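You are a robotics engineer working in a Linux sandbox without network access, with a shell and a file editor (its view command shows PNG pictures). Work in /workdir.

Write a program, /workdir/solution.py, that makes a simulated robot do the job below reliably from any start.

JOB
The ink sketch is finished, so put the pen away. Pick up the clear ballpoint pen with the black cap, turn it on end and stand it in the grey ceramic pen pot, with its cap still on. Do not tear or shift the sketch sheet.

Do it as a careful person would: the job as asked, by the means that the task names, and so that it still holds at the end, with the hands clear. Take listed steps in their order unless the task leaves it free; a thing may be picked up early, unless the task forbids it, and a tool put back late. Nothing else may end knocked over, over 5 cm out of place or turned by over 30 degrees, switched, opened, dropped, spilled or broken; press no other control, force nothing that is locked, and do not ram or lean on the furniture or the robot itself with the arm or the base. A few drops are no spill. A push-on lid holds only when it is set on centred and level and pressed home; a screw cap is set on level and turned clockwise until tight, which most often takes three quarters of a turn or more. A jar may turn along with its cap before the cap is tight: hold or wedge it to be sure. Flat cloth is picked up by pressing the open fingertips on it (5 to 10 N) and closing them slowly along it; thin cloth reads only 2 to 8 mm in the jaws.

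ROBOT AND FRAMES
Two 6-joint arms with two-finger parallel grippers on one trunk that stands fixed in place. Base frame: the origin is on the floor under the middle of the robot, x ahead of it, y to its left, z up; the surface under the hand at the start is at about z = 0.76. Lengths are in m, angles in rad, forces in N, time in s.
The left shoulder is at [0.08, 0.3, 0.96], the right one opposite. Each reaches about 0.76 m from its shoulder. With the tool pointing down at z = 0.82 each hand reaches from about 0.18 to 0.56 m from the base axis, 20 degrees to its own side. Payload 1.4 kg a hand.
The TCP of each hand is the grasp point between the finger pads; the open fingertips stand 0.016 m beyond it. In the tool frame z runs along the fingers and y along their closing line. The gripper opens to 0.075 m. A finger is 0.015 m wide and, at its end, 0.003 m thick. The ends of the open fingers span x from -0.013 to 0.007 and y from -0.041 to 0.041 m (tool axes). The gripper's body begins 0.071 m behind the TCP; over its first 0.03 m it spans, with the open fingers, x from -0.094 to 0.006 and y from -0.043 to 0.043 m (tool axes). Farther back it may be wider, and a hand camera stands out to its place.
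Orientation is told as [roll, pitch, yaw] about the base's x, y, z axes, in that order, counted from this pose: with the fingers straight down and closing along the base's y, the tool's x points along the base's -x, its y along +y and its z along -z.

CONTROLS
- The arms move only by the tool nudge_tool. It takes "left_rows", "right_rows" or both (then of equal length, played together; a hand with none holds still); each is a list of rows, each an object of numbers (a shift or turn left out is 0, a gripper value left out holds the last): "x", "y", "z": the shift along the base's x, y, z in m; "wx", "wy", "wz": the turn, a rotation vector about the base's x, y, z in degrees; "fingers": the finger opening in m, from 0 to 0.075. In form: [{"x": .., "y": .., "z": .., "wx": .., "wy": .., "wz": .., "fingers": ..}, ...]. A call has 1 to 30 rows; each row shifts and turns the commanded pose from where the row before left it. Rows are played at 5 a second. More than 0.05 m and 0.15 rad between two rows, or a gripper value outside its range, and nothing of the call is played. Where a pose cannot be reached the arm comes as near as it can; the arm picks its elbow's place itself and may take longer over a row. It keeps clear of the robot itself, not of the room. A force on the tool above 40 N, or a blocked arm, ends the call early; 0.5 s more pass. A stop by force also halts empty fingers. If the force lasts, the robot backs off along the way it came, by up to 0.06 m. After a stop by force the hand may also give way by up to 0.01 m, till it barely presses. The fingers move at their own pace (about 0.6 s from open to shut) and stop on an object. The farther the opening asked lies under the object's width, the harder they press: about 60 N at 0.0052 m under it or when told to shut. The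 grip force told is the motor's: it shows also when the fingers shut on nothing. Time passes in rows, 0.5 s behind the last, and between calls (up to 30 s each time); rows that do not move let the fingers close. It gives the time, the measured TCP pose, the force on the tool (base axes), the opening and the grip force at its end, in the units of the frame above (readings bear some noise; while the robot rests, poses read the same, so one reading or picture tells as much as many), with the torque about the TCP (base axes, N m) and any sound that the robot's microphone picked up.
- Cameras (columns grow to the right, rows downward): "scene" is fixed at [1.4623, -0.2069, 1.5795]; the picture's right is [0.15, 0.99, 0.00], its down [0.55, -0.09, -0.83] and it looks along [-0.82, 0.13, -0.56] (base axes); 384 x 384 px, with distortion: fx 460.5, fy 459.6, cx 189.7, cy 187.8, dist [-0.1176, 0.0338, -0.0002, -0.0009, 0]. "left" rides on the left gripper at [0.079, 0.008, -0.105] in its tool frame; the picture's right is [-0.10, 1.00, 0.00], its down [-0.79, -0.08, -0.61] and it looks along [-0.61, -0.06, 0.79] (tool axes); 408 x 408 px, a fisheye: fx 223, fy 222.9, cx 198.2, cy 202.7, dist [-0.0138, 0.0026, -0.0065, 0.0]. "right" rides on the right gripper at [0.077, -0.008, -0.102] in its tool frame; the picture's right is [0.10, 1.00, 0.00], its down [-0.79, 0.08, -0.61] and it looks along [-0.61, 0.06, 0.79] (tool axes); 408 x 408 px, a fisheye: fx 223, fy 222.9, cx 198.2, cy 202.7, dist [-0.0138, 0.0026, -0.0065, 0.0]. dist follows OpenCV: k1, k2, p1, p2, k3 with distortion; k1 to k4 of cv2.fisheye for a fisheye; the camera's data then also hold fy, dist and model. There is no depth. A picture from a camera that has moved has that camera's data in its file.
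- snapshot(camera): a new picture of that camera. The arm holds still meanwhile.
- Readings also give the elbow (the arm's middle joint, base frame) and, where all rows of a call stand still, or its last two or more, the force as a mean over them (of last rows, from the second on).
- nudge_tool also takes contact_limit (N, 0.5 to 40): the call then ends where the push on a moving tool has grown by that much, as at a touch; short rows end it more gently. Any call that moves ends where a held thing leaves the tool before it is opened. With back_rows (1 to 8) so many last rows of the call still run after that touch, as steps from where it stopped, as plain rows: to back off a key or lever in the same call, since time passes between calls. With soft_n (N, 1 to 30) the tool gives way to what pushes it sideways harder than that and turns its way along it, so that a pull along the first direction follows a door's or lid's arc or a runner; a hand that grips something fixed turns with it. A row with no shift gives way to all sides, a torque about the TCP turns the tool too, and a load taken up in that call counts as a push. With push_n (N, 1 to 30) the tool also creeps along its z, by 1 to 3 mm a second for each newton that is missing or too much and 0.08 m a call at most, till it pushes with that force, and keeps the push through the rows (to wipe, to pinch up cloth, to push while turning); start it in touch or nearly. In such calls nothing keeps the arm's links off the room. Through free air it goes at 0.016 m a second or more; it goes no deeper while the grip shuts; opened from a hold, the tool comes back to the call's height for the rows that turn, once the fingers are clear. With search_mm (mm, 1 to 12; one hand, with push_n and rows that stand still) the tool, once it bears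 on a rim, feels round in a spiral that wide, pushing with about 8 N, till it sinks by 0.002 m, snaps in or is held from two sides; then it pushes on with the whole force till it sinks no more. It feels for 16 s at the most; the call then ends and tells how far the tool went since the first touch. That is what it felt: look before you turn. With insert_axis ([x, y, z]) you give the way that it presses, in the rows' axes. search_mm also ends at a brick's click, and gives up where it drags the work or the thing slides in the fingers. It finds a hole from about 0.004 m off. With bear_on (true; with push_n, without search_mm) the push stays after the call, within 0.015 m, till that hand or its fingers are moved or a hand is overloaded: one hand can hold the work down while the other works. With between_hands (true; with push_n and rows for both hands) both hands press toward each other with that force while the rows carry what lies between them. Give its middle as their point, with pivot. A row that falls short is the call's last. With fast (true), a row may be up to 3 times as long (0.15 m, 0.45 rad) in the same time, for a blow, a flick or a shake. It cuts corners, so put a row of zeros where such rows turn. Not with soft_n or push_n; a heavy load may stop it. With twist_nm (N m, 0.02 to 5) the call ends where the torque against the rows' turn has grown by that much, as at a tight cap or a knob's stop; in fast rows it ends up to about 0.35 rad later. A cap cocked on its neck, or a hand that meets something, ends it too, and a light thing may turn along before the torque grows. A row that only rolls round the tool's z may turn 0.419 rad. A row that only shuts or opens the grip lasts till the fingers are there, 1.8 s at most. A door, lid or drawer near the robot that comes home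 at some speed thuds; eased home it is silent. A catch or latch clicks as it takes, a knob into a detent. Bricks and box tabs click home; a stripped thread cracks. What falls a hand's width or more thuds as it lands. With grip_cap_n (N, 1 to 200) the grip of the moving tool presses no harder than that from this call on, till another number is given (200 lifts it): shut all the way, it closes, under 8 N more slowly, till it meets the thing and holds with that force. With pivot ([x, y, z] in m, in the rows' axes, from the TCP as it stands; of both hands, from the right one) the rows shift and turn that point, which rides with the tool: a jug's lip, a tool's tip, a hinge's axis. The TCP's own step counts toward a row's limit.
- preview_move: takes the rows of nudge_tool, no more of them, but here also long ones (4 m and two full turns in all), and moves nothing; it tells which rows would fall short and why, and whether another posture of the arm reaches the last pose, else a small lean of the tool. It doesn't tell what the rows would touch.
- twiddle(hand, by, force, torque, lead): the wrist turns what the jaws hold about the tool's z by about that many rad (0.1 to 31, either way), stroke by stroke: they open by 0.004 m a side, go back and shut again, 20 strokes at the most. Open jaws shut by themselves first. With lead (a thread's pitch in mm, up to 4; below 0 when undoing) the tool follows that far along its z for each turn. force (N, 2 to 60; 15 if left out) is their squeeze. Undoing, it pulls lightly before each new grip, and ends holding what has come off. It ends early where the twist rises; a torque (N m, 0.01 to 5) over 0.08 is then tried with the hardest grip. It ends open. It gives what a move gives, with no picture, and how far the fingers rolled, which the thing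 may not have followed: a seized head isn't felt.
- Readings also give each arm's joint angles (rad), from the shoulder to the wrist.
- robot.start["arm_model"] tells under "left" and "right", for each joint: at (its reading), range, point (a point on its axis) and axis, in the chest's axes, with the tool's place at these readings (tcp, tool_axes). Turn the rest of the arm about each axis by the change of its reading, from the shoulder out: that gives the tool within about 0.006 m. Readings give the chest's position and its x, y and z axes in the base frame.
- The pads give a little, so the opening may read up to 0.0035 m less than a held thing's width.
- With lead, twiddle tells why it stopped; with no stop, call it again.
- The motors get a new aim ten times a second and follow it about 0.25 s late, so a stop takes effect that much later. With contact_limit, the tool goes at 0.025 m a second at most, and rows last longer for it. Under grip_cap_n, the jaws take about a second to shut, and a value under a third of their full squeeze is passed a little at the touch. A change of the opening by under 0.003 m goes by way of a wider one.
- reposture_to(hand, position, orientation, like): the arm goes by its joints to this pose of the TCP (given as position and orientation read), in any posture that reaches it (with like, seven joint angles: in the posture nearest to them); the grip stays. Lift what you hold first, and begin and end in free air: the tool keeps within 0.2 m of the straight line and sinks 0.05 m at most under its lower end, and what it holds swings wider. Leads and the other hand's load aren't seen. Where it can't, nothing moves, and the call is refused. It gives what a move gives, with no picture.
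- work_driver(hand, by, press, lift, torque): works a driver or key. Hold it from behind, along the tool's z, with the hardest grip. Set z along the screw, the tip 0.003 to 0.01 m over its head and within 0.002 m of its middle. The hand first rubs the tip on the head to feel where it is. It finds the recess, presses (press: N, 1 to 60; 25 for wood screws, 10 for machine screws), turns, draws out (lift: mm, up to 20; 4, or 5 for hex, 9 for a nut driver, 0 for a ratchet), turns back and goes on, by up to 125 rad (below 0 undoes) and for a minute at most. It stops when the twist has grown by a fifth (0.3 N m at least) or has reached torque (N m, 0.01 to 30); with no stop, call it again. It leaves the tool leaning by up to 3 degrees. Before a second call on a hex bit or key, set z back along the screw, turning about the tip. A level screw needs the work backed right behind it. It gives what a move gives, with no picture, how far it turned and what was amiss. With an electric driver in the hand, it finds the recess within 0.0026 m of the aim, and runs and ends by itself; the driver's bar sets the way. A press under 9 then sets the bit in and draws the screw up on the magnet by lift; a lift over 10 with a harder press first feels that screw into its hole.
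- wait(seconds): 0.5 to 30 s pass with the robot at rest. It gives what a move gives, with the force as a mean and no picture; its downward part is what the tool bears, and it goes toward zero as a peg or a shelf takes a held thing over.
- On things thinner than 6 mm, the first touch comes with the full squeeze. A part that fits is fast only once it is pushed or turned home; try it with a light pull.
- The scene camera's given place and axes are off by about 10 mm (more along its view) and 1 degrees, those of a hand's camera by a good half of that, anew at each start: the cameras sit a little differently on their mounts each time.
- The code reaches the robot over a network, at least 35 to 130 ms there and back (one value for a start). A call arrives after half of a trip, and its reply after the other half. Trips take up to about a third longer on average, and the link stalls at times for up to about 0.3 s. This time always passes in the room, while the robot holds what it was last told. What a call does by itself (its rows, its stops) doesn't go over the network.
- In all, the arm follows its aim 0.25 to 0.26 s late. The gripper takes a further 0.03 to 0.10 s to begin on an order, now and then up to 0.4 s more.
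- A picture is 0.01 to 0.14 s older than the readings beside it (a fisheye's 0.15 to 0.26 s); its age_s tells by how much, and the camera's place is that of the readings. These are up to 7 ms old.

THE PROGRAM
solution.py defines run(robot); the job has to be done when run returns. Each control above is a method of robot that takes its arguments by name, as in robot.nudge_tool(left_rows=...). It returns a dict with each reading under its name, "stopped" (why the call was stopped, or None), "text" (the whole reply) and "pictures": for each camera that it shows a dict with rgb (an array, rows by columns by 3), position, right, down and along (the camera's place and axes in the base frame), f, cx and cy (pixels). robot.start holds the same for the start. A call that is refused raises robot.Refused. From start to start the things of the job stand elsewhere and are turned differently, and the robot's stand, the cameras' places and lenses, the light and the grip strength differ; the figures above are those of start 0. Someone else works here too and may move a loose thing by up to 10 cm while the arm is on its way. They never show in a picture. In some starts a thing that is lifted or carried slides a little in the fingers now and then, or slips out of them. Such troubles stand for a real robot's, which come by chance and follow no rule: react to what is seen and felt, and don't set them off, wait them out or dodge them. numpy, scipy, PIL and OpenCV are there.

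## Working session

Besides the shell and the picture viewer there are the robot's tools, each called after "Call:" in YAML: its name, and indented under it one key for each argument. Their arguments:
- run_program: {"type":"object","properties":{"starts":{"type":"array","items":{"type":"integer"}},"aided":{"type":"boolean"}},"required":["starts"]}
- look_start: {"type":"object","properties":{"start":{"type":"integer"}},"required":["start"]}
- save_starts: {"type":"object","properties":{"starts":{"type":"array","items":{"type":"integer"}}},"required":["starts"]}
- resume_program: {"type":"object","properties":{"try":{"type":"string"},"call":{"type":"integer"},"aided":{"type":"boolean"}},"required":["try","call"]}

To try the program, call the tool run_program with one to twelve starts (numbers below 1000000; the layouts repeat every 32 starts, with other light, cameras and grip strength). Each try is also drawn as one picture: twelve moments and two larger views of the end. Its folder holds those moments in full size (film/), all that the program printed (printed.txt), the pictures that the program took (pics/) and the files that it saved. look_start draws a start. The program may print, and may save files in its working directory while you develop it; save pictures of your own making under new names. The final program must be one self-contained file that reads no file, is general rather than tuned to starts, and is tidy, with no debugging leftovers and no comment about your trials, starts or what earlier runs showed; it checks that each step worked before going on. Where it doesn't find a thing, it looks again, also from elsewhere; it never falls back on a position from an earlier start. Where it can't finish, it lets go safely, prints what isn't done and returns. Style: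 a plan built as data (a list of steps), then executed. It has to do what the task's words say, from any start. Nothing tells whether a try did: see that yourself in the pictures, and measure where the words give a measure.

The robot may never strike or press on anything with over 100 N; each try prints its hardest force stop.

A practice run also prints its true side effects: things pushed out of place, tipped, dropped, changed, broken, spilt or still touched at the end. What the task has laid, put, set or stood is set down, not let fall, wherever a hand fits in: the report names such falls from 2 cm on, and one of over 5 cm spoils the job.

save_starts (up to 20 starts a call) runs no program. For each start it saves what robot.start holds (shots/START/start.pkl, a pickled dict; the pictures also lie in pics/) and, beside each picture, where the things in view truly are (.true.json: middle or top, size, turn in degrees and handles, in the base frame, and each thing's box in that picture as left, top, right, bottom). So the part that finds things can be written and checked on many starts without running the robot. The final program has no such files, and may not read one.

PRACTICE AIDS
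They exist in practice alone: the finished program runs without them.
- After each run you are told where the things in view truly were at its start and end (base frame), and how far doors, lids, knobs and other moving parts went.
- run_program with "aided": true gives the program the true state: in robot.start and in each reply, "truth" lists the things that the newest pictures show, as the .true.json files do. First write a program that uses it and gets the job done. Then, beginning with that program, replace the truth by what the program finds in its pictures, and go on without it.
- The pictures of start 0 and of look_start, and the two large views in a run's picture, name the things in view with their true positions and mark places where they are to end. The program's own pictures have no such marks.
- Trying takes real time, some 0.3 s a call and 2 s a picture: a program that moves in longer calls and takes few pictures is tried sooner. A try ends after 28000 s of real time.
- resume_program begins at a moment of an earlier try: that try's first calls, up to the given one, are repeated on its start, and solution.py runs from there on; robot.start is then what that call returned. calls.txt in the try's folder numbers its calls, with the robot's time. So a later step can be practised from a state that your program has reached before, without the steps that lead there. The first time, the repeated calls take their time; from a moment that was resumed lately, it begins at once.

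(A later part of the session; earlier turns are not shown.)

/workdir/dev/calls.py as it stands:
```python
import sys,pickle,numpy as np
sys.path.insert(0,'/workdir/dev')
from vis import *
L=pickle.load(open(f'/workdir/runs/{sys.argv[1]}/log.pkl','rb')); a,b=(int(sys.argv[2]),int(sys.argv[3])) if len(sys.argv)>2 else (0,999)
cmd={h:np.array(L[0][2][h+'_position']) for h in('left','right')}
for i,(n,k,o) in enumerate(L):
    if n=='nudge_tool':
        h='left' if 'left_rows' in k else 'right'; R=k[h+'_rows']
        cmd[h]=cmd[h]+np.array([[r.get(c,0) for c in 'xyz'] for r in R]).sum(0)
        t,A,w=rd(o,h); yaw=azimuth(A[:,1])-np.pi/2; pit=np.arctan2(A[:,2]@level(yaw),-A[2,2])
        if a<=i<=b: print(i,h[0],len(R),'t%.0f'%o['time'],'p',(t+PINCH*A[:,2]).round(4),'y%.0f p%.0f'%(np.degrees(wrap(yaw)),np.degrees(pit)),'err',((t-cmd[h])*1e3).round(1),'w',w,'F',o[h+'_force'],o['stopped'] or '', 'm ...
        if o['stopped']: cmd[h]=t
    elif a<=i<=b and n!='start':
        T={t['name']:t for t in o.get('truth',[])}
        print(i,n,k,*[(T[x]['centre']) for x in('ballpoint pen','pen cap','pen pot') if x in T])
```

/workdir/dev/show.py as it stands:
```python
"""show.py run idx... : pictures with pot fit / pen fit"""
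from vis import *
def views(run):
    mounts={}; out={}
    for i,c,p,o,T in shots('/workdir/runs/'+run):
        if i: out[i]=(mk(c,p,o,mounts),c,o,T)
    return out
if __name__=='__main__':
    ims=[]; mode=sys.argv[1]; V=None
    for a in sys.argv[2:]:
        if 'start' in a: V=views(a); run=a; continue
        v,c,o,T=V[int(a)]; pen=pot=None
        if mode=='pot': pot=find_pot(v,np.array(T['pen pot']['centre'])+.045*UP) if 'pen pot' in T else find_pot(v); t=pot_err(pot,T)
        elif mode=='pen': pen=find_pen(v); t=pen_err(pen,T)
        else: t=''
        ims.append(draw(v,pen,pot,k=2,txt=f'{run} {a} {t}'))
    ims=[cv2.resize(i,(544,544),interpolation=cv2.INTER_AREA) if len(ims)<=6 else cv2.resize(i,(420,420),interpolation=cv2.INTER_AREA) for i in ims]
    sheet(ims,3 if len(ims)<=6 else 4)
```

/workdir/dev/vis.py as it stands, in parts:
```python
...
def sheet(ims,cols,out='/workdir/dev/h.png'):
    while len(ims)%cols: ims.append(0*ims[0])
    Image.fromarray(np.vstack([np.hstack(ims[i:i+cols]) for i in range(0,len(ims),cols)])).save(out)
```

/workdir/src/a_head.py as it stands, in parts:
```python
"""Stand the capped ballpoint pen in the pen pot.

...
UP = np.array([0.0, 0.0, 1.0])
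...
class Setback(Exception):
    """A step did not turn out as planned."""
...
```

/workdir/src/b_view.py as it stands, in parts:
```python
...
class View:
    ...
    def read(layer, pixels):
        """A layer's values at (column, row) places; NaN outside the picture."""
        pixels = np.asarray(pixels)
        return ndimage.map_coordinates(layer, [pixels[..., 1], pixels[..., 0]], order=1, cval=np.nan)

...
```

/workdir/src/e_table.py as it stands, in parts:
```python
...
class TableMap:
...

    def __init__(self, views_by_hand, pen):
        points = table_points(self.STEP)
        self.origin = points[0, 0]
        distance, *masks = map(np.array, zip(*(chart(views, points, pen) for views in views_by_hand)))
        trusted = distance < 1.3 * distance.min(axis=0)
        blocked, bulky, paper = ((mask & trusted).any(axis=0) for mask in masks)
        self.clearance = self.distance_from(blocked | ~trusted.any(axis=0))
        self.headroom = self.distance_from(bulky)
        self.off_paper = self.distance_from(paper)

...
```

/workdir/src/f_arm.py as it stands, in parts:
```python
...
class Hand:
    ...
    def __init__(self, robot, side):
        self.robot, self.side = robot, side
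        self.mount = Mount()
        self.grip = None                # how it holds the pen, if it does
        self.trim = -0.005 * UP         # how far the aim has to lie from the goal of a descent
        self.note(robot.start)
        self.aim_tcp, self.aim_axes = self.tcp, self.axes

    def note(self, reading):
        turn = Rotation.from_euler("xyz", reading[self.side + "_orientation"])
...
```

View /workdir/runs/012_start20/film.png

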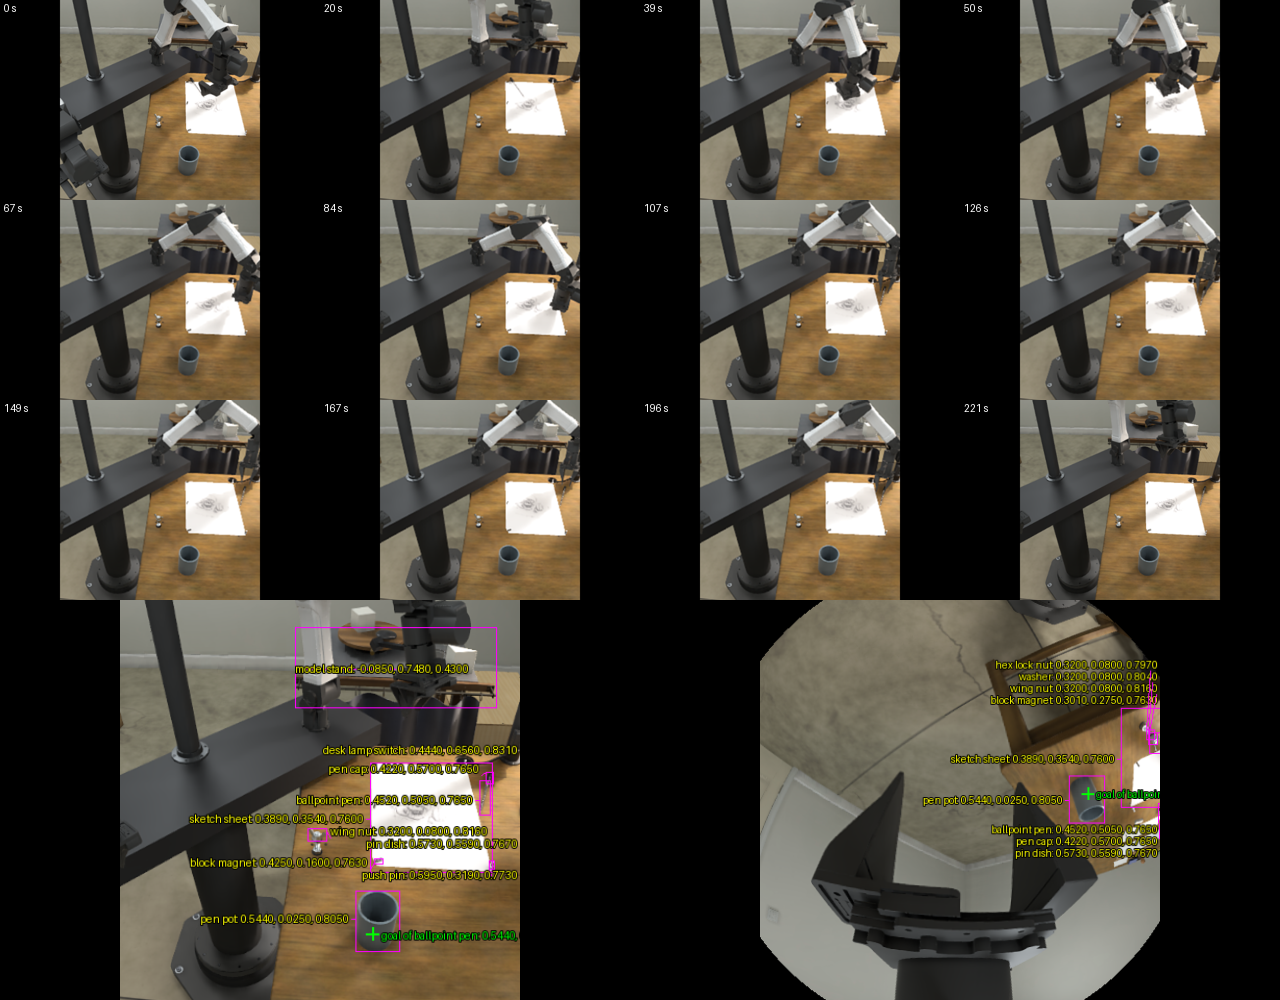

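```bash
cd /workdir/dev; python t_map.py 012_start20 009_start5 008_start5
```

```text
012_start20 [('l', 0.04, False, -20), ('l', 0.1, True, 20)] (array([0.416, 0.552]), -60, 'clear 0.043', 'reach', [0.066, 0.074])
009_start5 [('l', 0.1, False, -30), ('l', 0.1, True, 20)] (array([0.464, 0.136]), -130, 'clear 0.048', 'reach', [0.065, 0.056])
008_start5 [('l', 0.1, False, -30), ('l', 0.1, True, 20)] (array([0.464, 0.136]), -130, 'clear 0.048', 'reach', [0.065, 0.056])
```

View /workdir/dev/h.png

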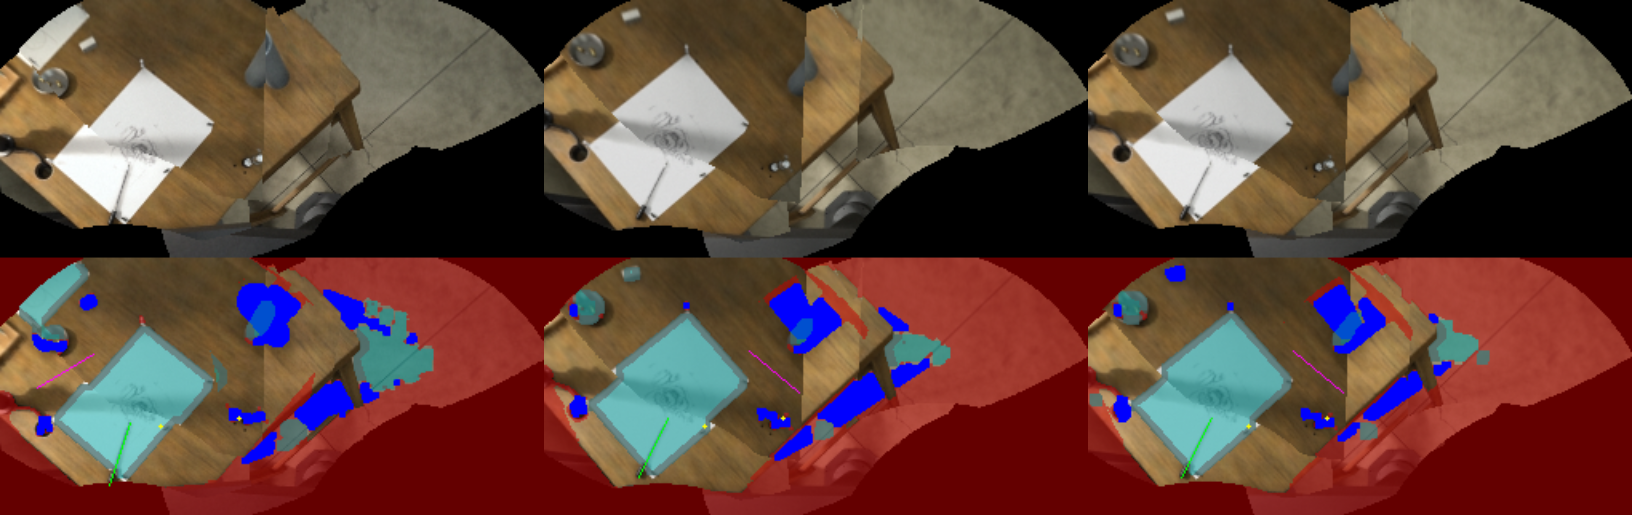

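```bash
cd /workdir/dev; python - <<'E'
from show import *
for run in ('012_start20','012_start7'):
    L=pickle.load(open(f'/workdir/runs/{run}/log.pkl','rb')); A={}
    for n,k,o in L:
        for t in o.get('truth',[]): A.setdefault(t['name'],t)
    print(run)
    for n,t in A.items():
        if any(w in n for w in('lamp','dish','eraser','table','wing','shade','sheet','tray','box')): print('  ',n,{k:v for k,v in t.items() if k in('centre','size','top','turn')})
V=views('012_start20'); print(list(V))
E
python show.py none 012_start20 7 10 47 67 71 104
```

```text
012_start20
   sketch sheet {'centre': [0.389, 0.354, 0.76]}
   wing nut {'centre': [0.32, 0.08, 0.816], 'size': [0.039, 0.019, 0.021]}
   pin dish {'centre': [0.573, 0.559, 0.767], 'size': [0.082, 0.08, 0.014]}
   eraser {'centre': [0.675, 0.463, 0.766], 'size': [0.042, 0.02, 0.012]}
   desk lamp switch {'centre': [0.444, 0.656, 0.831]}
   desk lamp arm {'centre': [0.451, 0.729, 1.133]}
   pen tray {'centre': [0.612, 0.753, 0.767], 'size': [0.215, 0.135, 0.014]}
012_start7
   wing nut {'centre': [0.333, -0.12, 0.816], 'size': [0.039, 0.019, 0.021]}
   sketch sheet {'centre': [0.575, 0.025, 0.76]}
   model turntable {'centre': [0.45, 0.699, 0.901]}
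   desk lamp switch {'centre': [0.828, 0.2, 0.831]}
   pin dish {'centre': [0.85, 0.04, 0.767], 'size': [0.082, 0.08, 0.014]}
[3, 5, 8, 10, 13, 17, 21, 34, 42, 45, 47, 67, 71, 75, 79, 95, 104, 114, 118, 126, 130, 134, 148, 156, 168]Traceback (most recent call last):
  File "/workdir/dev/show.py", line 12, in <module>
    v,c,o,T=V[int(a)]; pen=pot=None
            ~^^^^^^^^
KeyError: 7
```

View /workdir/dev/h.png

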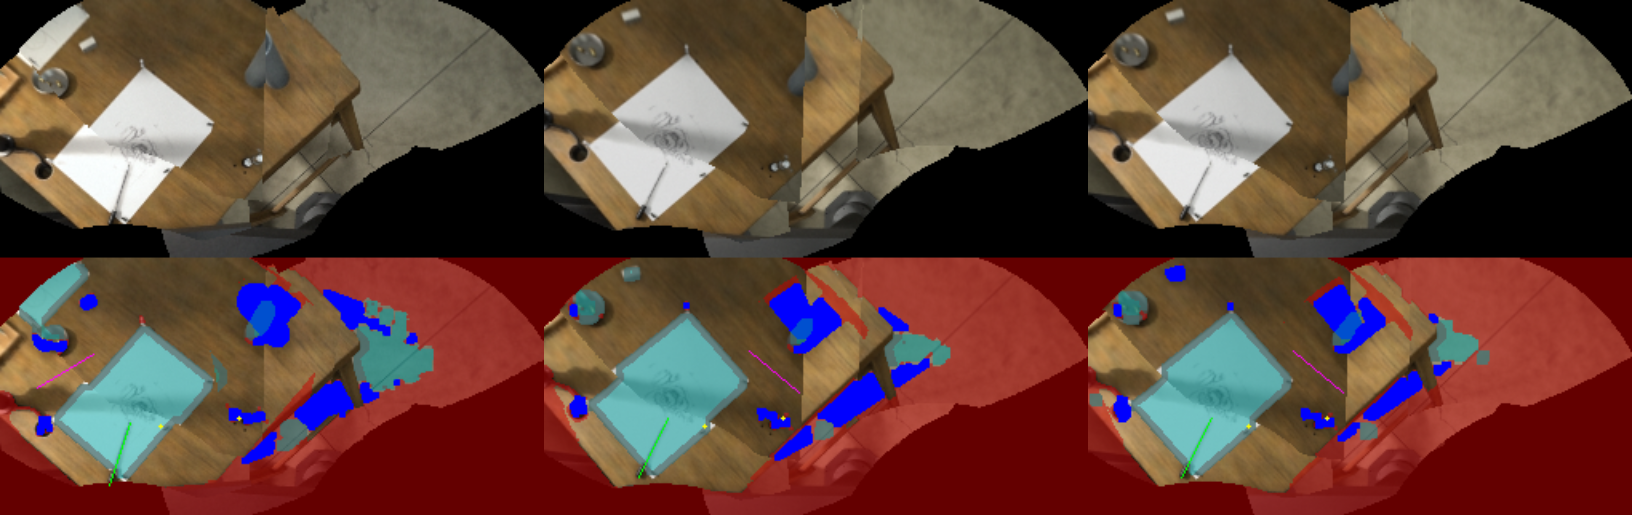

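```bash
cd /workdir/dev; python show.py none 012_start20 3 8 10 47 71 104; python calls.py 012_start20 103 112; python - <<'E'
import pickle
L=pickle.load(open('/workdir/runs/012_start20/log.pkl','rb'))
for i in (69,104,106,107,109): print(i,L[i][2].get('left_joint angles'),L[i][2].get('left_elbow'))
print([ (j['range']) for j in L[0][2]['arm_model']['left']['joints']] if 'joints' in L[0][2]['arm_model']['left'] else L[0][2]['arm_model']['left'])
E
```

```text
103 l 2 t131 p [0.4466 0.5223 0.7719] y118 p-20 err [ 15.6 -13.3  13.4] w 0.0338 F [-0.4, -8.6, 4.4]  m0.067
104 snapshot {'camera': 'left'} [0.452, 0.505, 0.765] [0.553, 0.753, 0.769] [0.544, 0.025, 0.805]
105 l 3 t132 p [0.4374 0.5137 0.7807] y118 p-20 err [  6.9 -21.5 -16.7] w 0.0338 F [6.9, -2.6, -3.5]  m0.069
106 l 2 t133 p [0.431  0.5093 0.7903] y117 p-21 err [ -0.1 -39.2  -7.2] w 0.0338 F [-2.4, -12.8, -1.5]  m0.067
107 l 3 t134 p [0.4365 0.5082 0.7895] y116 p-22 err [  5.7 -40.1 -43.6] w 0.0338 F [5.5, 4.5, -1.8] stopped in row 3 (left hand): the arm was blocked; the commanded pose is now the measured one m0.065
108 l 3 t135 p [0.4357 0.5062 0.8183] y116 p-22 err [-0.8 -2.  -7.7] w 0.0338 F [0.0, -1.0, -2.3]  m0.056
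109 l 12 t139 p [0.4478 0.5348 0.8553] y121 p-15 err [ 4.9  2.  20.6] w 0.0338 F [0.6, 0.5, -0.9] stopped in row 12 (left hand): the arm was blocked; the commanded pose is now the measured one m0.039
110 l 6 t142 p [0.4566 0.5296 0.8646] y119 p-18 err [13.1 -2.7 29.7] w 0.0338 F [-3.9, -3.7, -0.7] stopped in row 6 (left hand): the arm was blocked; the commanded pose is now the measured one m0.031
111 l 8 t145 p [0.4497 0.5307 0.8604] y120 p-17 err [ 6.6 -1.8 25.6] w 0.0338 F [-1.0, -2.0, -1.8] stopped in row 8 (left hand): the arm was blocked; the commanded pose is now the measured one m0.036
112 l 6 t147 p [0.4567 0.5305 0.8531] y119 p-19 err [13.1 -1.8 18.1] w 0.0338 F [-0.1, -6.5, 3.6]  m0.035
69 [-0.742, 0.798, 0.0, 1.278, 1.098, 1.237, 1.297] [0.214, 0.441, 1.1451]
104 None None
106 [-0.747, 0.96, 0.0, 1.255, 1.11, 1.236, 1.283] [0.233, 0.4599, 1.1119]
107 [-0.742, 0.93, 0.0, 1.311, 1.031, 1.216, 1.271] [0.2309, 0.457, 1.1179]
109 [-0.738, 0.822, 0.0, 1.185, 1.164, 1.314, 1.361] [0.2178, 0.4429, 1.1398]
{'at': [0.00576, 0.45937, 0.0, 1.61426, 1.08036, 1.57708, -0.00384], 'range': [[-2.58309, 3.01942], [-1.53589, 2.05949], [0.0, 0.0], [0.03491, 3.05433], [-1.53589, 1.53589], [0.03491, 3.10669], [-2.05949, 2.05949]], 'point': [[0.06, 0.3, -0.0409], [0.08, 0.2999, 0.0], [0.08, 0.2999, 0.0], [0.197, 0.2992, 0.2366], [0.4406, 0.2978, 0.1712], [0.4792, 0.2976, 0.0967], [0.4393, 0.298, 0.0619]], 'axis': [[0.0, 0.0, -1.0], [0.0058, 1.0, 0.0], [0.0, 0.0, 0.0], [0.0058, 1.0, 0.0], [0.0058, 1.0, 0.0], [0.9999, -0.0058, -0.0124], [0.0123, -0.0063, 0.9999]], 'slides': [False, False, False, False, False, False, False], 'tcp': [0.3937, 0.2993, -0.0686], 'tool_axes': [[-0.9999, 0.0096, 0.0124], [0.0096, 0.9999, 0.0062], [-0.0123, 0.0063, -0.9999]]}
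```

View /workdir/dev/h.png

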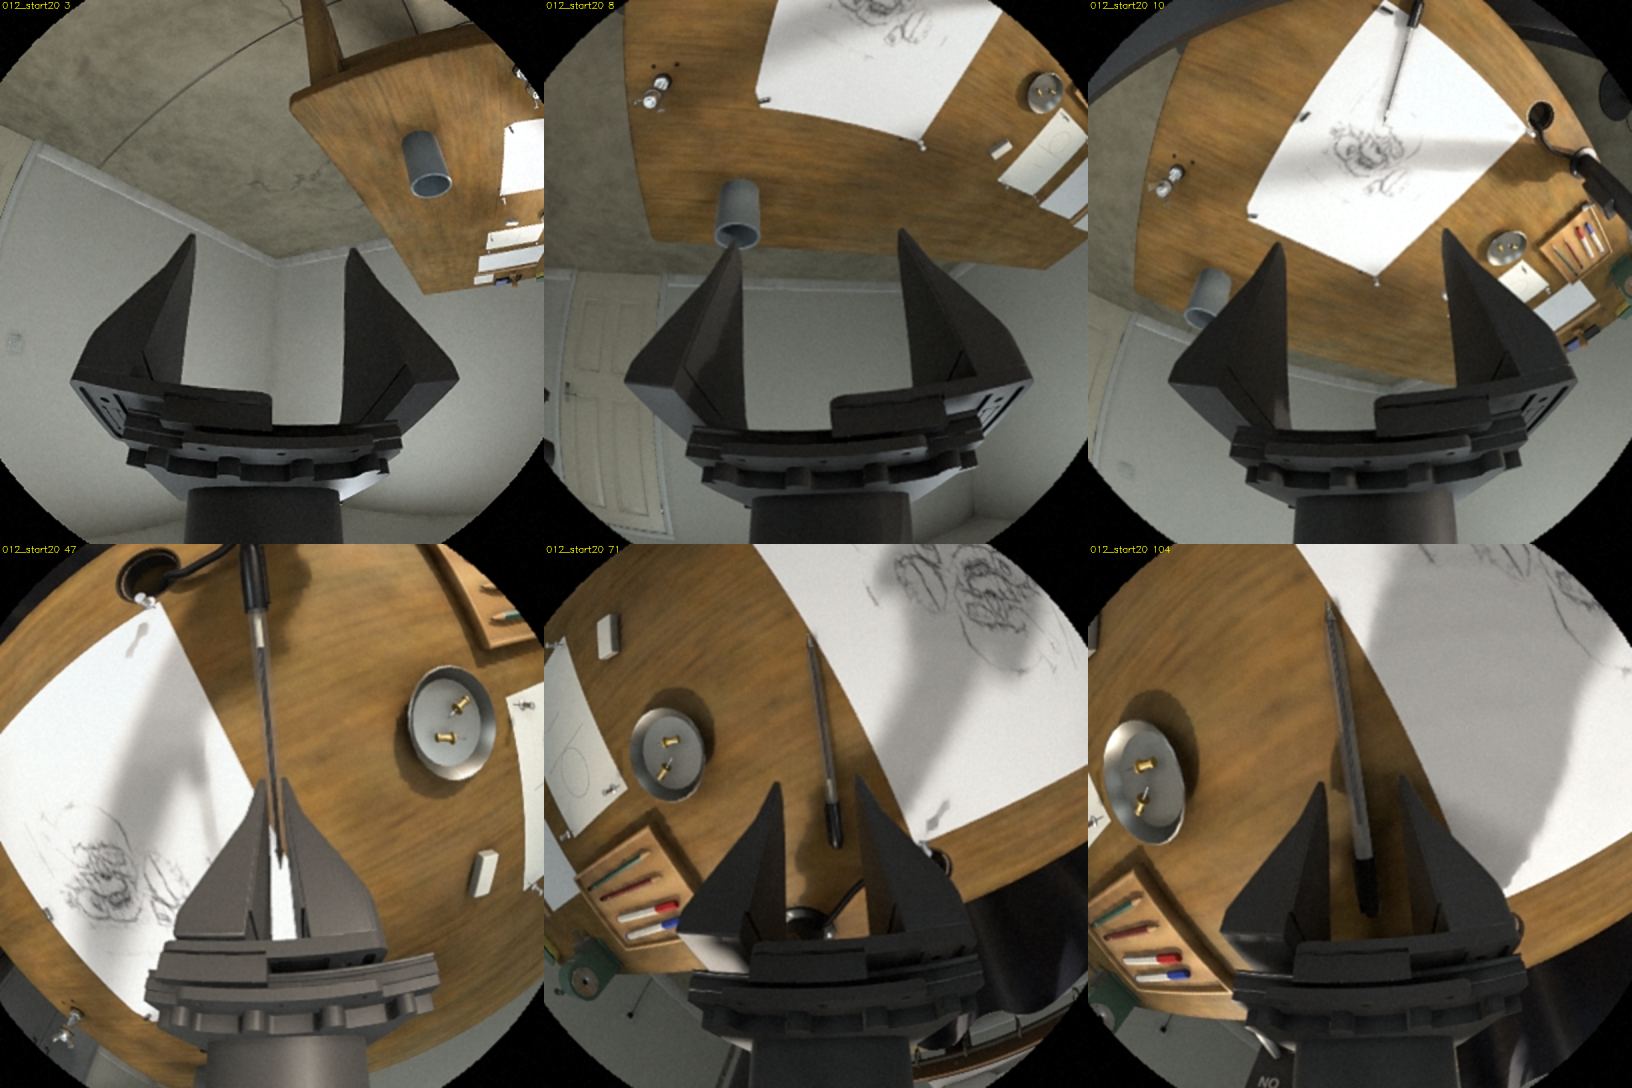

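```bash
cd /workdir; python - <<'E'
def sub(p,*pairs):
    s=open(p).read()
    for a,b in pairs:
        assert s.count(a)==1,(p,a,s.count(a)); s=s.replace(a,b)
    open(p,'w').write(s)
sub('src/e_table.py',
("    def __init__(self, views_by_hand, pen):\n","    def __init__(self, views_by_hand, pen, snags):\n        self.snags = snags              # for each side, the poses where its hand was held back\n"))
sub('src/f_arm.py',
("        self.trim = -0.005 * UP         # how far the aim has to lie from the goal of a descent\n",
 "        self.trim = -0.005 * UP         # how far the aim has to lie from the goal of a descent\n        self.snags = []                 # the poses where it was held back\n"),
("""            self.aim_tcp, self.aim_axes = self.tcp, self.axes
            raise Setback(f"the {self.side} hand did not finish its move ({trouble or 'held back'})")
""","""            self.give_way(trouble or "held back")

    def give_way(self, why):
        self.aim_tcp, self.aim_axes = self.tcp, self.axes
        self.snags.append(self.pose)
        raise Setback(f"the {self.side} hand did not finish its move ({why})")
"""))
E
grep -n "in the {self.side} hand's way" -B6 -A3 src/f_arm.py; python - <<'E'
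import pickle
L=pickle.load(open('/workdir/runs/012_start20/log.pkl','rb'))
print(L[106][2]['text'][:900]); print(L[107][2]['text'][:500])
E
```

```text
174-        above = shifted(goal, self.trim + run_up * UP)
175-        if self.aim.point[2] < above.point[2] - 0.01:
176-            self.lift(above.point[2] - self.aim.point[2])
177-        self.move(above)
178-        self.lift(-run_up, pace=0.005)
179-        if self.lag > 0.015:
180:            raise Setback(f"something is in the {self.side} hand's way")
181-        self.trim = self.aim.point - self.pose.point
182-
183-    def sink(self, lowest, pace=0.002):
time: 133.2
left_position: [0.4298, 0.5136, 0.8014]
left_orientation: [0.089, 0.37, 2.079]
left_force: [-2.4, -12.8, -1.5]
left_moment: [-0.25, 0.25, 0.02]
left_gripper_width: 0.0338
left_grip_force: 0.1
left_joint angles: [-0.747, 0.96, 0.0, 1.255, 1.11, 1.236, 1.283]
left_elbow: [0.233, 0.4599, 1.1119]
right_position: [0.3188, -0.3309, 1.0111]
right_orientation: [-0.002, -0.201, -0.005]
right_force: [-0.7, 0.0, 0.2]
right_moment: [-0.1, -0.04, -0.07]
right_gripper_width: 0.0749
right_grip_force: 0.1
right_joint angles: [-0.113, -0.056, 0.0, 1.74, 1.257, 1.55, -0.106]
right_elbow: [0.0651, -0.3011, 1.2241]
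left joints allow a turn about the tool's z of: [3.491, -0.698]
the left forearm leant on something, up to 15 N
chest position: [-0.0, -0.0002, 0.9599]
chest axes: [[1.0, 0.0, -0.0001], [0.0, 1.0, 0.0003], [0.0001, -0.0003, 1.0]]
time: 134.2
left_position: [0.4348, 0.5123, 0.8007]
left_orientation: [0.024, 0.377, 2.04]
left_force: [5.5, 4.5, -1.8]
left_moment: [-0.07, -0.01, -0.04]
left_gripper_width: 0.0338
left_grip_force: 0.0
left_joint angles: [-0.742, 0.93, 0.0, 1.311, 1.031, 1.216, 1.271]
left_elbow: [0.2309, 0.457, 1.1179]
right_position: [0.3189, -0.3305, 1.0111]
right_orientation: [-0.002, -0.203, -0.005]
right_force: [-1.8, 0.0, -0.4]
right_moment: [0.01, -0.02, 0.03]
right_gripper_width: 0.0749
right_grip_forc
```

```bash
cd /workdir/dev; cat > msgs.py <<'E'
import pickle,re,sys,glob,collections
C=collections.defaultdict(list)
for pat in sys.argv[1:]:
  for f in sorted(glob.glob(f'/workdir/runs/{pat}*/log.pkl')):
    L=pickle.load(open(f,'rb'))
    for i,(n,k,o) in enumerate(L):
        for l in o.get('text','').split('\n'):
            if re.match(r'(time|left_|right_|chest|left joints|right joints)',l) or not l: continue
            C[re.sub(r'-?\d+\.?\d*','#',l)[:150]].append(f'{f.split("/")[-2]}:{i}')
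for k,v in C.items(): print(len(v),k,v[:8] if len(v)<200 else '')
E
python msgs.py 011 012
```

```text
400 taken 
1 heard: pop ['012_start14:101']
88 the left forearm leant on something, up to # N ['012_start20:69', '012_start20:70', '012_start20:72', '012_start20:73', '012_start20:74', '012_start20:77', '012_start20:78', '012_start20:80']
60 stops so far: # ['012_start20:107', '012_start20:108', '012_start20:109', '012_start20:110', '012_start20:111', '012_start20:112', '012_start20:113', '012_start20:115']
7 stopped in row # (left hand): the arm was blocked; the commanded pose is now the measured one ['012_start20:107', '012_start20:109', '012_start20:110', '012_start20:111', '012_start20:123', '012_start20:171', '012_start20:173']
```

```bash
cd /workdir/dev; python calls.py 012_start14 94 108; python track.py 012_start14; python - <<'E'
import pickle
L=pickle.load(open('/workdir/runs/012_start14/log.pkl','rb'))
print({k:v for k,v in L[101][2].items() if k not in('text','pictures','truth') and 'left' not in k})
L=pickle.load(open('/workdir/runs/012_start20/log.pkl','rb'))
print([k for k in L[106][2]])
E
python show.py none 012_start14 42 45 99 102 104 107
```

```text
94 r 2 t127 p [ 0.4081 -0.0177  0.7939] y116 p-21 err [-0.2 -3.  -7.2] w 0.0338 F [1.5, -0.7, -2.7]  m0.038
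95 r 8 t129 p [ 0.4114 -0.0133  0.7791] y116 p-20 err [2.9 1.1 8.1] w 0.0338 F [-0.6, 0.1, 1.2]  m0.035
96 r 2 t130 p [ 0.4109 -0.0133  0.7763] y116 p-20 err [2.4 1.1 7.3] w 0.0338 F [-0.4, -1.1, 1.3]  m0.035
97 r 2 t131 p [ 0.4107 -0.0141  0.7736] y116 p-20 err [2.2 0.4 6.6] w 0.0338 F [-2.2, -3.0, 0.9]  m0.036
98 r 2 t132 p [ 0.4106 -0.0143  0.7726] y116 p-20 err [2.1 0.2 6.4] w 0.0338 F [-2.4, -2.0, 2.0]  m0.036
99 snapshot {'camera': 'right'} [0.432, -0.045, 0.764] [0.398, 0.018, 0.765] [0.492, -0.267, 0.805]
100 r 3 t134 p [ 0.4119 -0.0128  0.7725] y116 p-20 err [3.4 1.6 6.3] w 0.0067 F [1.1, 0.4, 1.8]  m0.035
101 r 7 t136 p [ 0.4075 -0.0184  0.8074] y116 p-21 err [-0.8 -3.7 -8.9] w 0.0067 F [1.6, 0.0, -1.5]  m0.034 heard: pop
102 snapshot {'camera': 'right'} [0.428, -0.049, 0.799] [0.393, 0.013, 0.799] [0.492, -0.267, 0.805]
103 r 30 t143 p [ 0.4134 -0.2915  0.9838] y14 p54 err [-0.   0.3 -1.1] w 0.0065 F [2.8, 0.1, 1.5]  m0.118
104 snapshot {'camera': 'right'} [0.405, -0.295, 0.95] [0.423, -0.286, 1.02] [0.492, -0.267, 0.805]
105 r 4 t144 p [ 0.4295 -0.2822  0.9743] y13 p70 err [ 0.2 -1.5 -0.7] w 0.0065 F [1.6, -0.6, 1.6]  m0.076
106 r 8 t147 p [ 0.4308 -0.2822  0.9473] y13 p70 err [ 1.5 -1.5  2.2] w 0.0065 F [0.7, 0.0, 1.2]  m0.057
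107 snapshot {'camera': 'right'} [0.432, -0.284, 0.913] [0.431, -0.28, 0.984] [0.492, -0.267, 0.805]
108 r 4 t148 p [ 0.4293 -0.2817  0.9929] y13 p69 err [ 0.1 -1.  -6.2] w 0.0065 F [-0.2, 0.5, -2.3]  m0.091
== 012_start14
[0] POT [ 0.492 -0.267  0.805]
[0] PEN [0.562 0.091 0.765] [0.534 0.157 0.766] | pick: left hand | table error 6.3
[47] held l tip(tool) [-72.  -2.  65.] ang 32 tip [0.578 0.024 0.793] w 0.0065 | lay: left hand
[49] held l tip(tool) [-66.   5.  67.] ang 33 tip [ 0.461 -0.102  0.807] w 0.0065 | lay error 9.1
[67] PEN [ 0.432 -0.045  0.764] [0.398 0.018 0.765] | pick: right hand | table error 6.9
[102] held r tip(tool) [ 99. -10.  58.] ang 21 tip [ 0.464 -0.113  0.799] w 0.0067 | stand: right hand
[104] held r tip(tool) [101.  -5.  49.] ang 20 tip [ 0.387 -0.304  0.88 ] w 0.0065
[107] held r tip(tool) [100.  -6.  50.] ang 20 tip [ 0.433 -0.288  0.84 ] w 0.0065
[126] held r tip(tool) [101.  -7.  49.] ang 20 tip [ 0.494 -0.268  0.819] w 0.0065 | entry blocked False off [  3.  -1. -25.] | enters: inside 0.51 (11) before -0.01 (13) off -0.0020 | floor [7. 0. 6.]
[143] held r tip(tool) [101.  -9.  49.] ang 20 tip [ 0.502 -0.269  0.764] w 0.0065 | confirm: right hand
[148] PEN [ 0.482 -0.264  0.826] [ 0.445 -0.254  0.888] | standing (0.9, np.float64(0.82)) | park: right hand | done: the pen stands in the pot
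{'stopped': None, 'time': 136.2, 'right_position': [0.4058, -0.0145, 0.8186], 'right_orientation': [0.019, 0.363, 2.025], 'right_force': [1.6, 0.0, -1.5], 'right_moment': [-0.02, -0.08, 0.04], 'right_gripper_width': 0.0067, 'right_grip_force': 44.1, 'right_joint angles': [0.892, 1.072, 0.0, 0.96, 1.288, 1.89, -1.101], 'right_elbow': [0.2179, -0.1042, 1.086], "right joints allow a turn about the tool's z of": [3.316, -0.873], 'chest position': [-0.0, 0.0002, 0.9601], 'chest axes': [[1.0, 0.0, 0.0], [0.0, 1.0, 0.0], [0.0, 0.0, 1.0]], 'heard': 'pop'}
['stopped', 'text', 'time', 'left_position', 'left_orientation', 'left_force', 'left_moment', 'left_gripper_width', 'left_grip_force', 'left_joint angles', 'left_elbow', 'right_position', 'right_orientation', 'right_force', 'right_moment', 'right_gripper_width', 'right_grip_force', 'right_joint angles', 'right_elbow', "left joints allow a turn about the tool's z of", 'the left forearm leant on something, up to 15 N', 'chest position', 'chest axes', 'truth', 'pictures']Traceback (most recent call last):
  File "/workdir/dev/show.py", line 12, in <module>
    v,c,o,T=V[int(a)]; pen=pot=None
            ~^^^^^^^^
KeyError: 42
```

```bash
cd /workdir/dev; python - <<'E'
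from show import *
for run in ('012_start14','012_start13','012_start3'):
    V=views(run); print(run)
    for i,(v,c,o,T) in V.items():
        if 'pen cap' in T and 'ballpoint pen' in T:
            a,b=T['ballpoint pen'],T['pen cap']
            print('  ',i,round(np.linalg.norm(np.subtract(a['centre'],b['centre']))*1e3,1),a.get('turn'),b.get('turn'),end=';')
    print()
print(a,b)
V=views('012_start14'); ims=[]
for i in (47,93,99,102,104,143):
    v=V[i][0]; ims.append(cv2.resize(np.ascontiguousarray((255*(v.rgb[110:330,90:290]/255.)**.6).astype(np.uint8)),None,fx=2.6,fy=2.6,interpolation=cv2.INTER_CUBIC))
sheet(ims,3)
E
python msgs.py 00 010
```

```text
012_start14
   3 71.7 None None;   5 71.7 None None;   8 71.7 None None;   10 71.7 None None;   12 71.7 None None;   14 71.7 None None;   17 71.7 None None;   21 71.7 None None;   25 71.7 None None;   37 71.3 None None;   44 71.3 None None;   47 71.9 None None;   49 70.8 None None;   67 71.6 None None;   71 71.6 None None;   75 71.6 None None;   79 71.6 None None;   92 71.6 None None;   99 71.6 None None;   102 71.2 None None;   104 72.8 None None;   107 71.1 None None;   126 72.1 None None;   143 73.2 None None;   148 72.9 None None;
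012_start13
   3 71.7 None None;   5 71.7 None None;   8 71.7 None None;   10 71.7 None None;   13 71.7 None None;   17 71.7 None None;   21 71.7 None None;   35 71.3 None None;   42 71.3 None None;   45 71.8 None None;   47 71.0 None None;   66 72.0 None None;   70 72.0 None None;   74 72.0 None None;   78 72.0 None None;   90 72.0 None None;   98 72.0 None None;   101 72.0 None None;   103 72.0 None None;   105 72.4 None None;   108 72.4 None None;   129 72.3 None None;   150 72.5 None None;   155 72.0 None None;
012_start3
   3 71.7 None None;   5 71.7 None None;   8 71.7 None None;   10 71.7 None None;   12 71.7 None None;   15 71.7 None None;   19 71.7 None None;   23 71.7 None None;   37 71.3 None None;   43 71.3 None None;   46 71.7 None None;   48 71.9 None None;   65 71.9 None None;   69 71.9 None None;   73 71.9 None None;   77 71.9 None None;   90 71.9 None None;   99 71.9 None None;   102 71.0 None None;   105 72.3 None None;   108 71.1 None None;   128 72.0 None None;   145 72.0 None None;   150 71.5 None None;
{'name': 'ballpoint pen', 'centre': [0.532, -0.402, 0.826], 'size': [0.008, 0.008, 0.146], 'yaw': -157.0, 'tilt': 33, 'foot_top_z': [0.762, 0.89]} {'name': 'pen cap', 'centre': [0.554, -0.434, 0.886], 'size': [0.011, 0.012, 0.038], 'yaw': -157.0, 'tilt': 33, 'foot_top_z': [0.866, 0.906]}
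368 taken 
1 stopped in row # (left hand): the force on the tool changed by as much as was asked; the commanded pose now lies on the row's line, as far along as th ['003_start0:39']
1 stopped in row # (left hand): the held thing left the tool; the commanded pose is now the measured one ['004_start0:21']
23 right hand out of reach, approached as far as the arm can: row # (row #: joint # at its end (# is at the shoulder); short by # m and # rad) ['004_start0:51', '004_start0:54', '004_start0:55', '004_start0:56', '004_start0:57', '004_start0:63', '004_start0:68', '004_start0:70']
8 left hand out of reach, approached as far as the arm can: row # (row #: joint # at its end (# is at the shoulder); short by # m and # rad) ['007_start0:10', '007_start18:10', '007_start3:10', '007_start5:10', '008_start1:74', '008_start5:72', '008_start5:73', '008_start5:77']
1 left hand out of reach, approached as far as the arm can: row # (row #: the arm is stretched; short by # m and # rad) ['009_start7:158']Traceback (most recent call last):
  File "<stdin>", line 12, in <module>
KeyError: 93
```

View /workdir/dev/h.png

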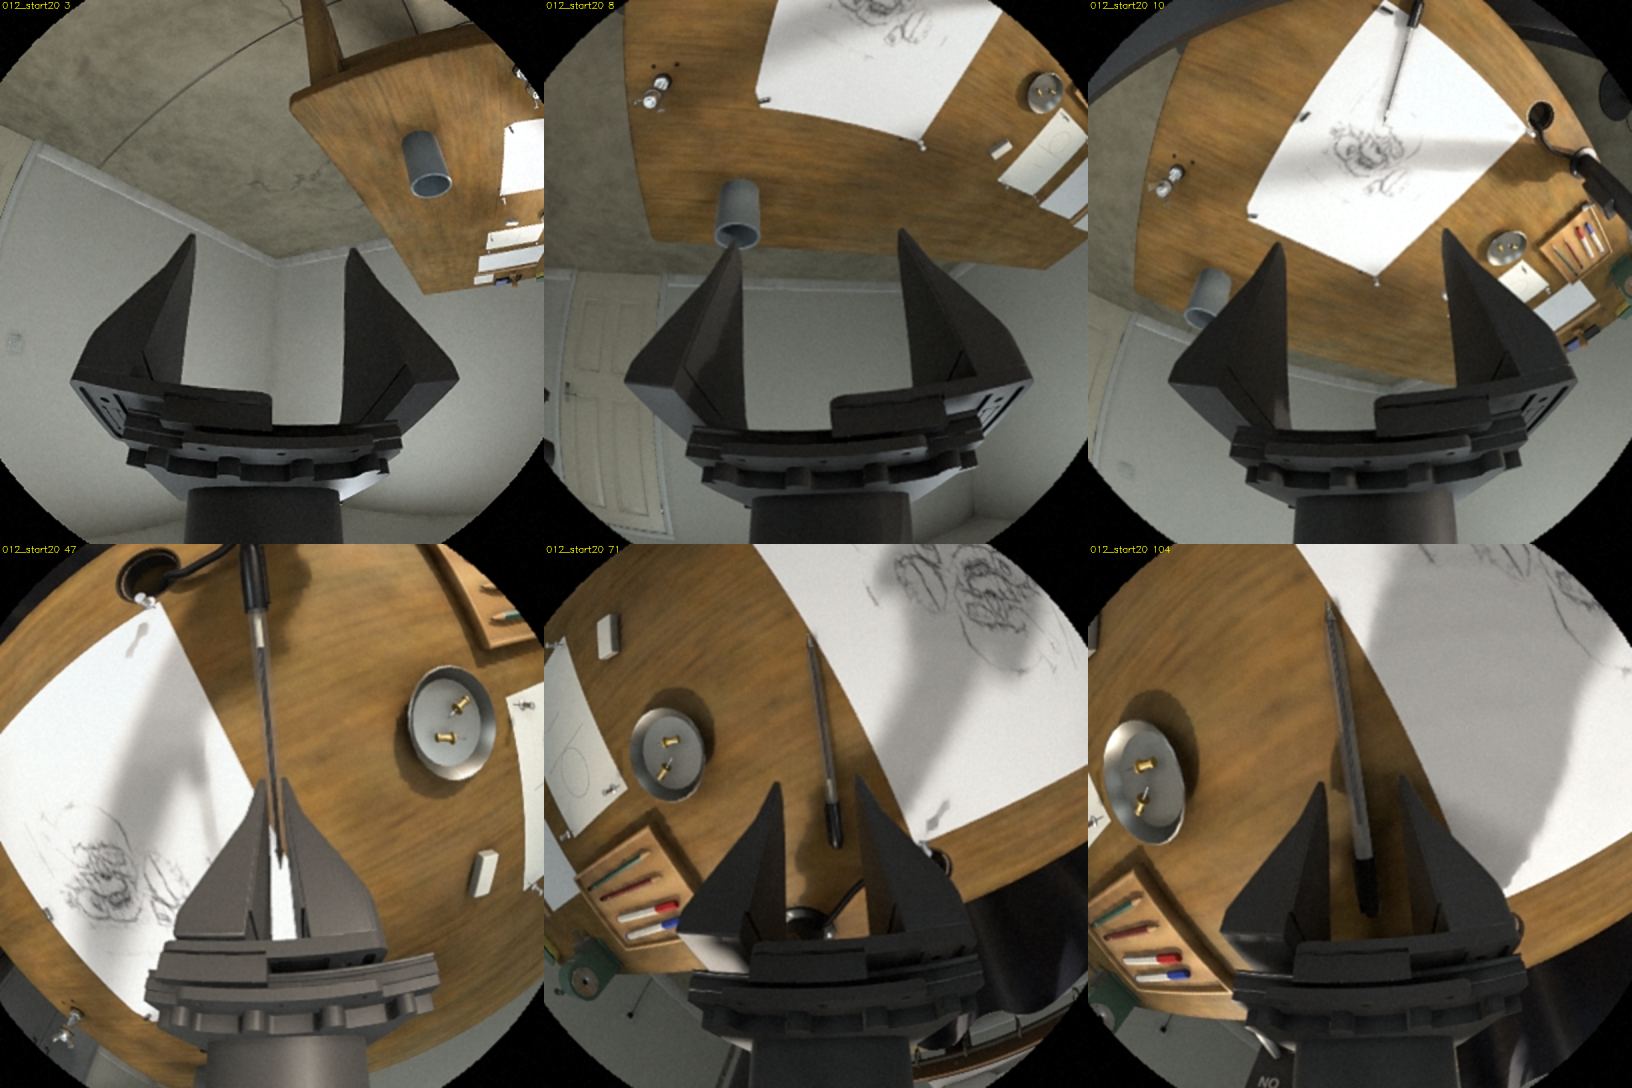

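```bash
cd /workdir/dev; python - <<'E'
from show import *
V=views('012_start14'); ims=[]
for i in (3,47,49,67,92,99,102,104,107,126,143,148):
    T=V[i][3]; print(i,[ (T[n]['centre'],T[n].get('yaw'),T[n].get('tilt'),T[n].get('foot_top_z'),{k:v for k,v in T[n].items() if k not in('name','centre','size','yaw','tilt','foot_top_z')}) for n in('ballpoint pen','pen cap')])
for i in (47,92,99,102,104,143):
    v=V[i][0]; ims.append(cv2.resize(np.ascontiguousarray((255*(v.rgb[130:310,110:270]/255.)**.6).astype(np.uint8)),None,fx=2.6,fy=2.6,interpolation=cv2.INTER_CUBIC))
sheet(ims,3)
E
```

```text
3 [([0.562, 0.091, 0.765], -51.0, 89, [0.76, 0.769], {}), ([0.534, 0.157, 0.766], -50.0, 89, [0.76, 0.771], {})]
47 [([0.552, 0.092, 0.796], -27.0, 88, [0.79, 0.803], {}), ([0.526, 0.159, 0.799], -27.0, 88, [0.793, 0.805], {})]
49 [([0.426, -0.038, 0.81], -55.0, 88, [0.803, 0.817], {}), ([0.392, 0.024, 0.813], -55.0, 88, [0.807, 0.82], {})]
67 [([0.432, -0.045, 0.764], -61.0, 89, [0.76, 0.769], {}), ([0.398, 0.018, 0.765], -61.0, 89, [0.76, 0.771], {})]
92 [([0.432, -0.045, 0.764], -61.0, 89, [0.76, 0.769], {}), ([0.398, 0.018, 0.765], -61.0, 89, [0.76, 0.771], {})]
99 [([0.432, -0.045, 0.764], -61.0, 89, [0.76, 0.769], {}), ([0.398, 0.018, 0.765], -61.0, 89, [0.76, 0.771], {})]
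102 [([0.428, -0.049, 0.799], -178.0, 90, [0.795, 0.803], {}), ([0.393, 0.013, 0.799], -148.0, 90, [0.793, 0.804], {})]
104 [([0.405, -0.295, 0.95], -167.0, 16, [0.879, 1.022], {}), ([0.423, -0.286, 1.02], -170.0, 15, [0.999, 1.04], {})]
107 [([0.432, -0.284, 0.913], -167.0, 4, [0.839, 0.986], {}), ([0.431, -0.28, 0.984], -171.0, 3, [0.965, 1.004], {})]
126 [([0.493, -0.264, 0.892], -167.0, 4, [0.819, 0.965], {}), ([0.492, -0.26, 0.964], -170.0, 3, [0.944, 0.983], {})]
143 [([0.499, -0.264, 0.837], -166.0, 5, [0.764, 0.91], {}), ([0.496, -0.259, 0.91], -170.0, 5, [0.89, 0.929], {})]
148 [([0.482, -0.264, 0.826], -176.0, 32, [0.762, 0.891], {}), ([0.445, -0.254, 0.888], -177.0, 32, [0.868, 0.908], {})]
```

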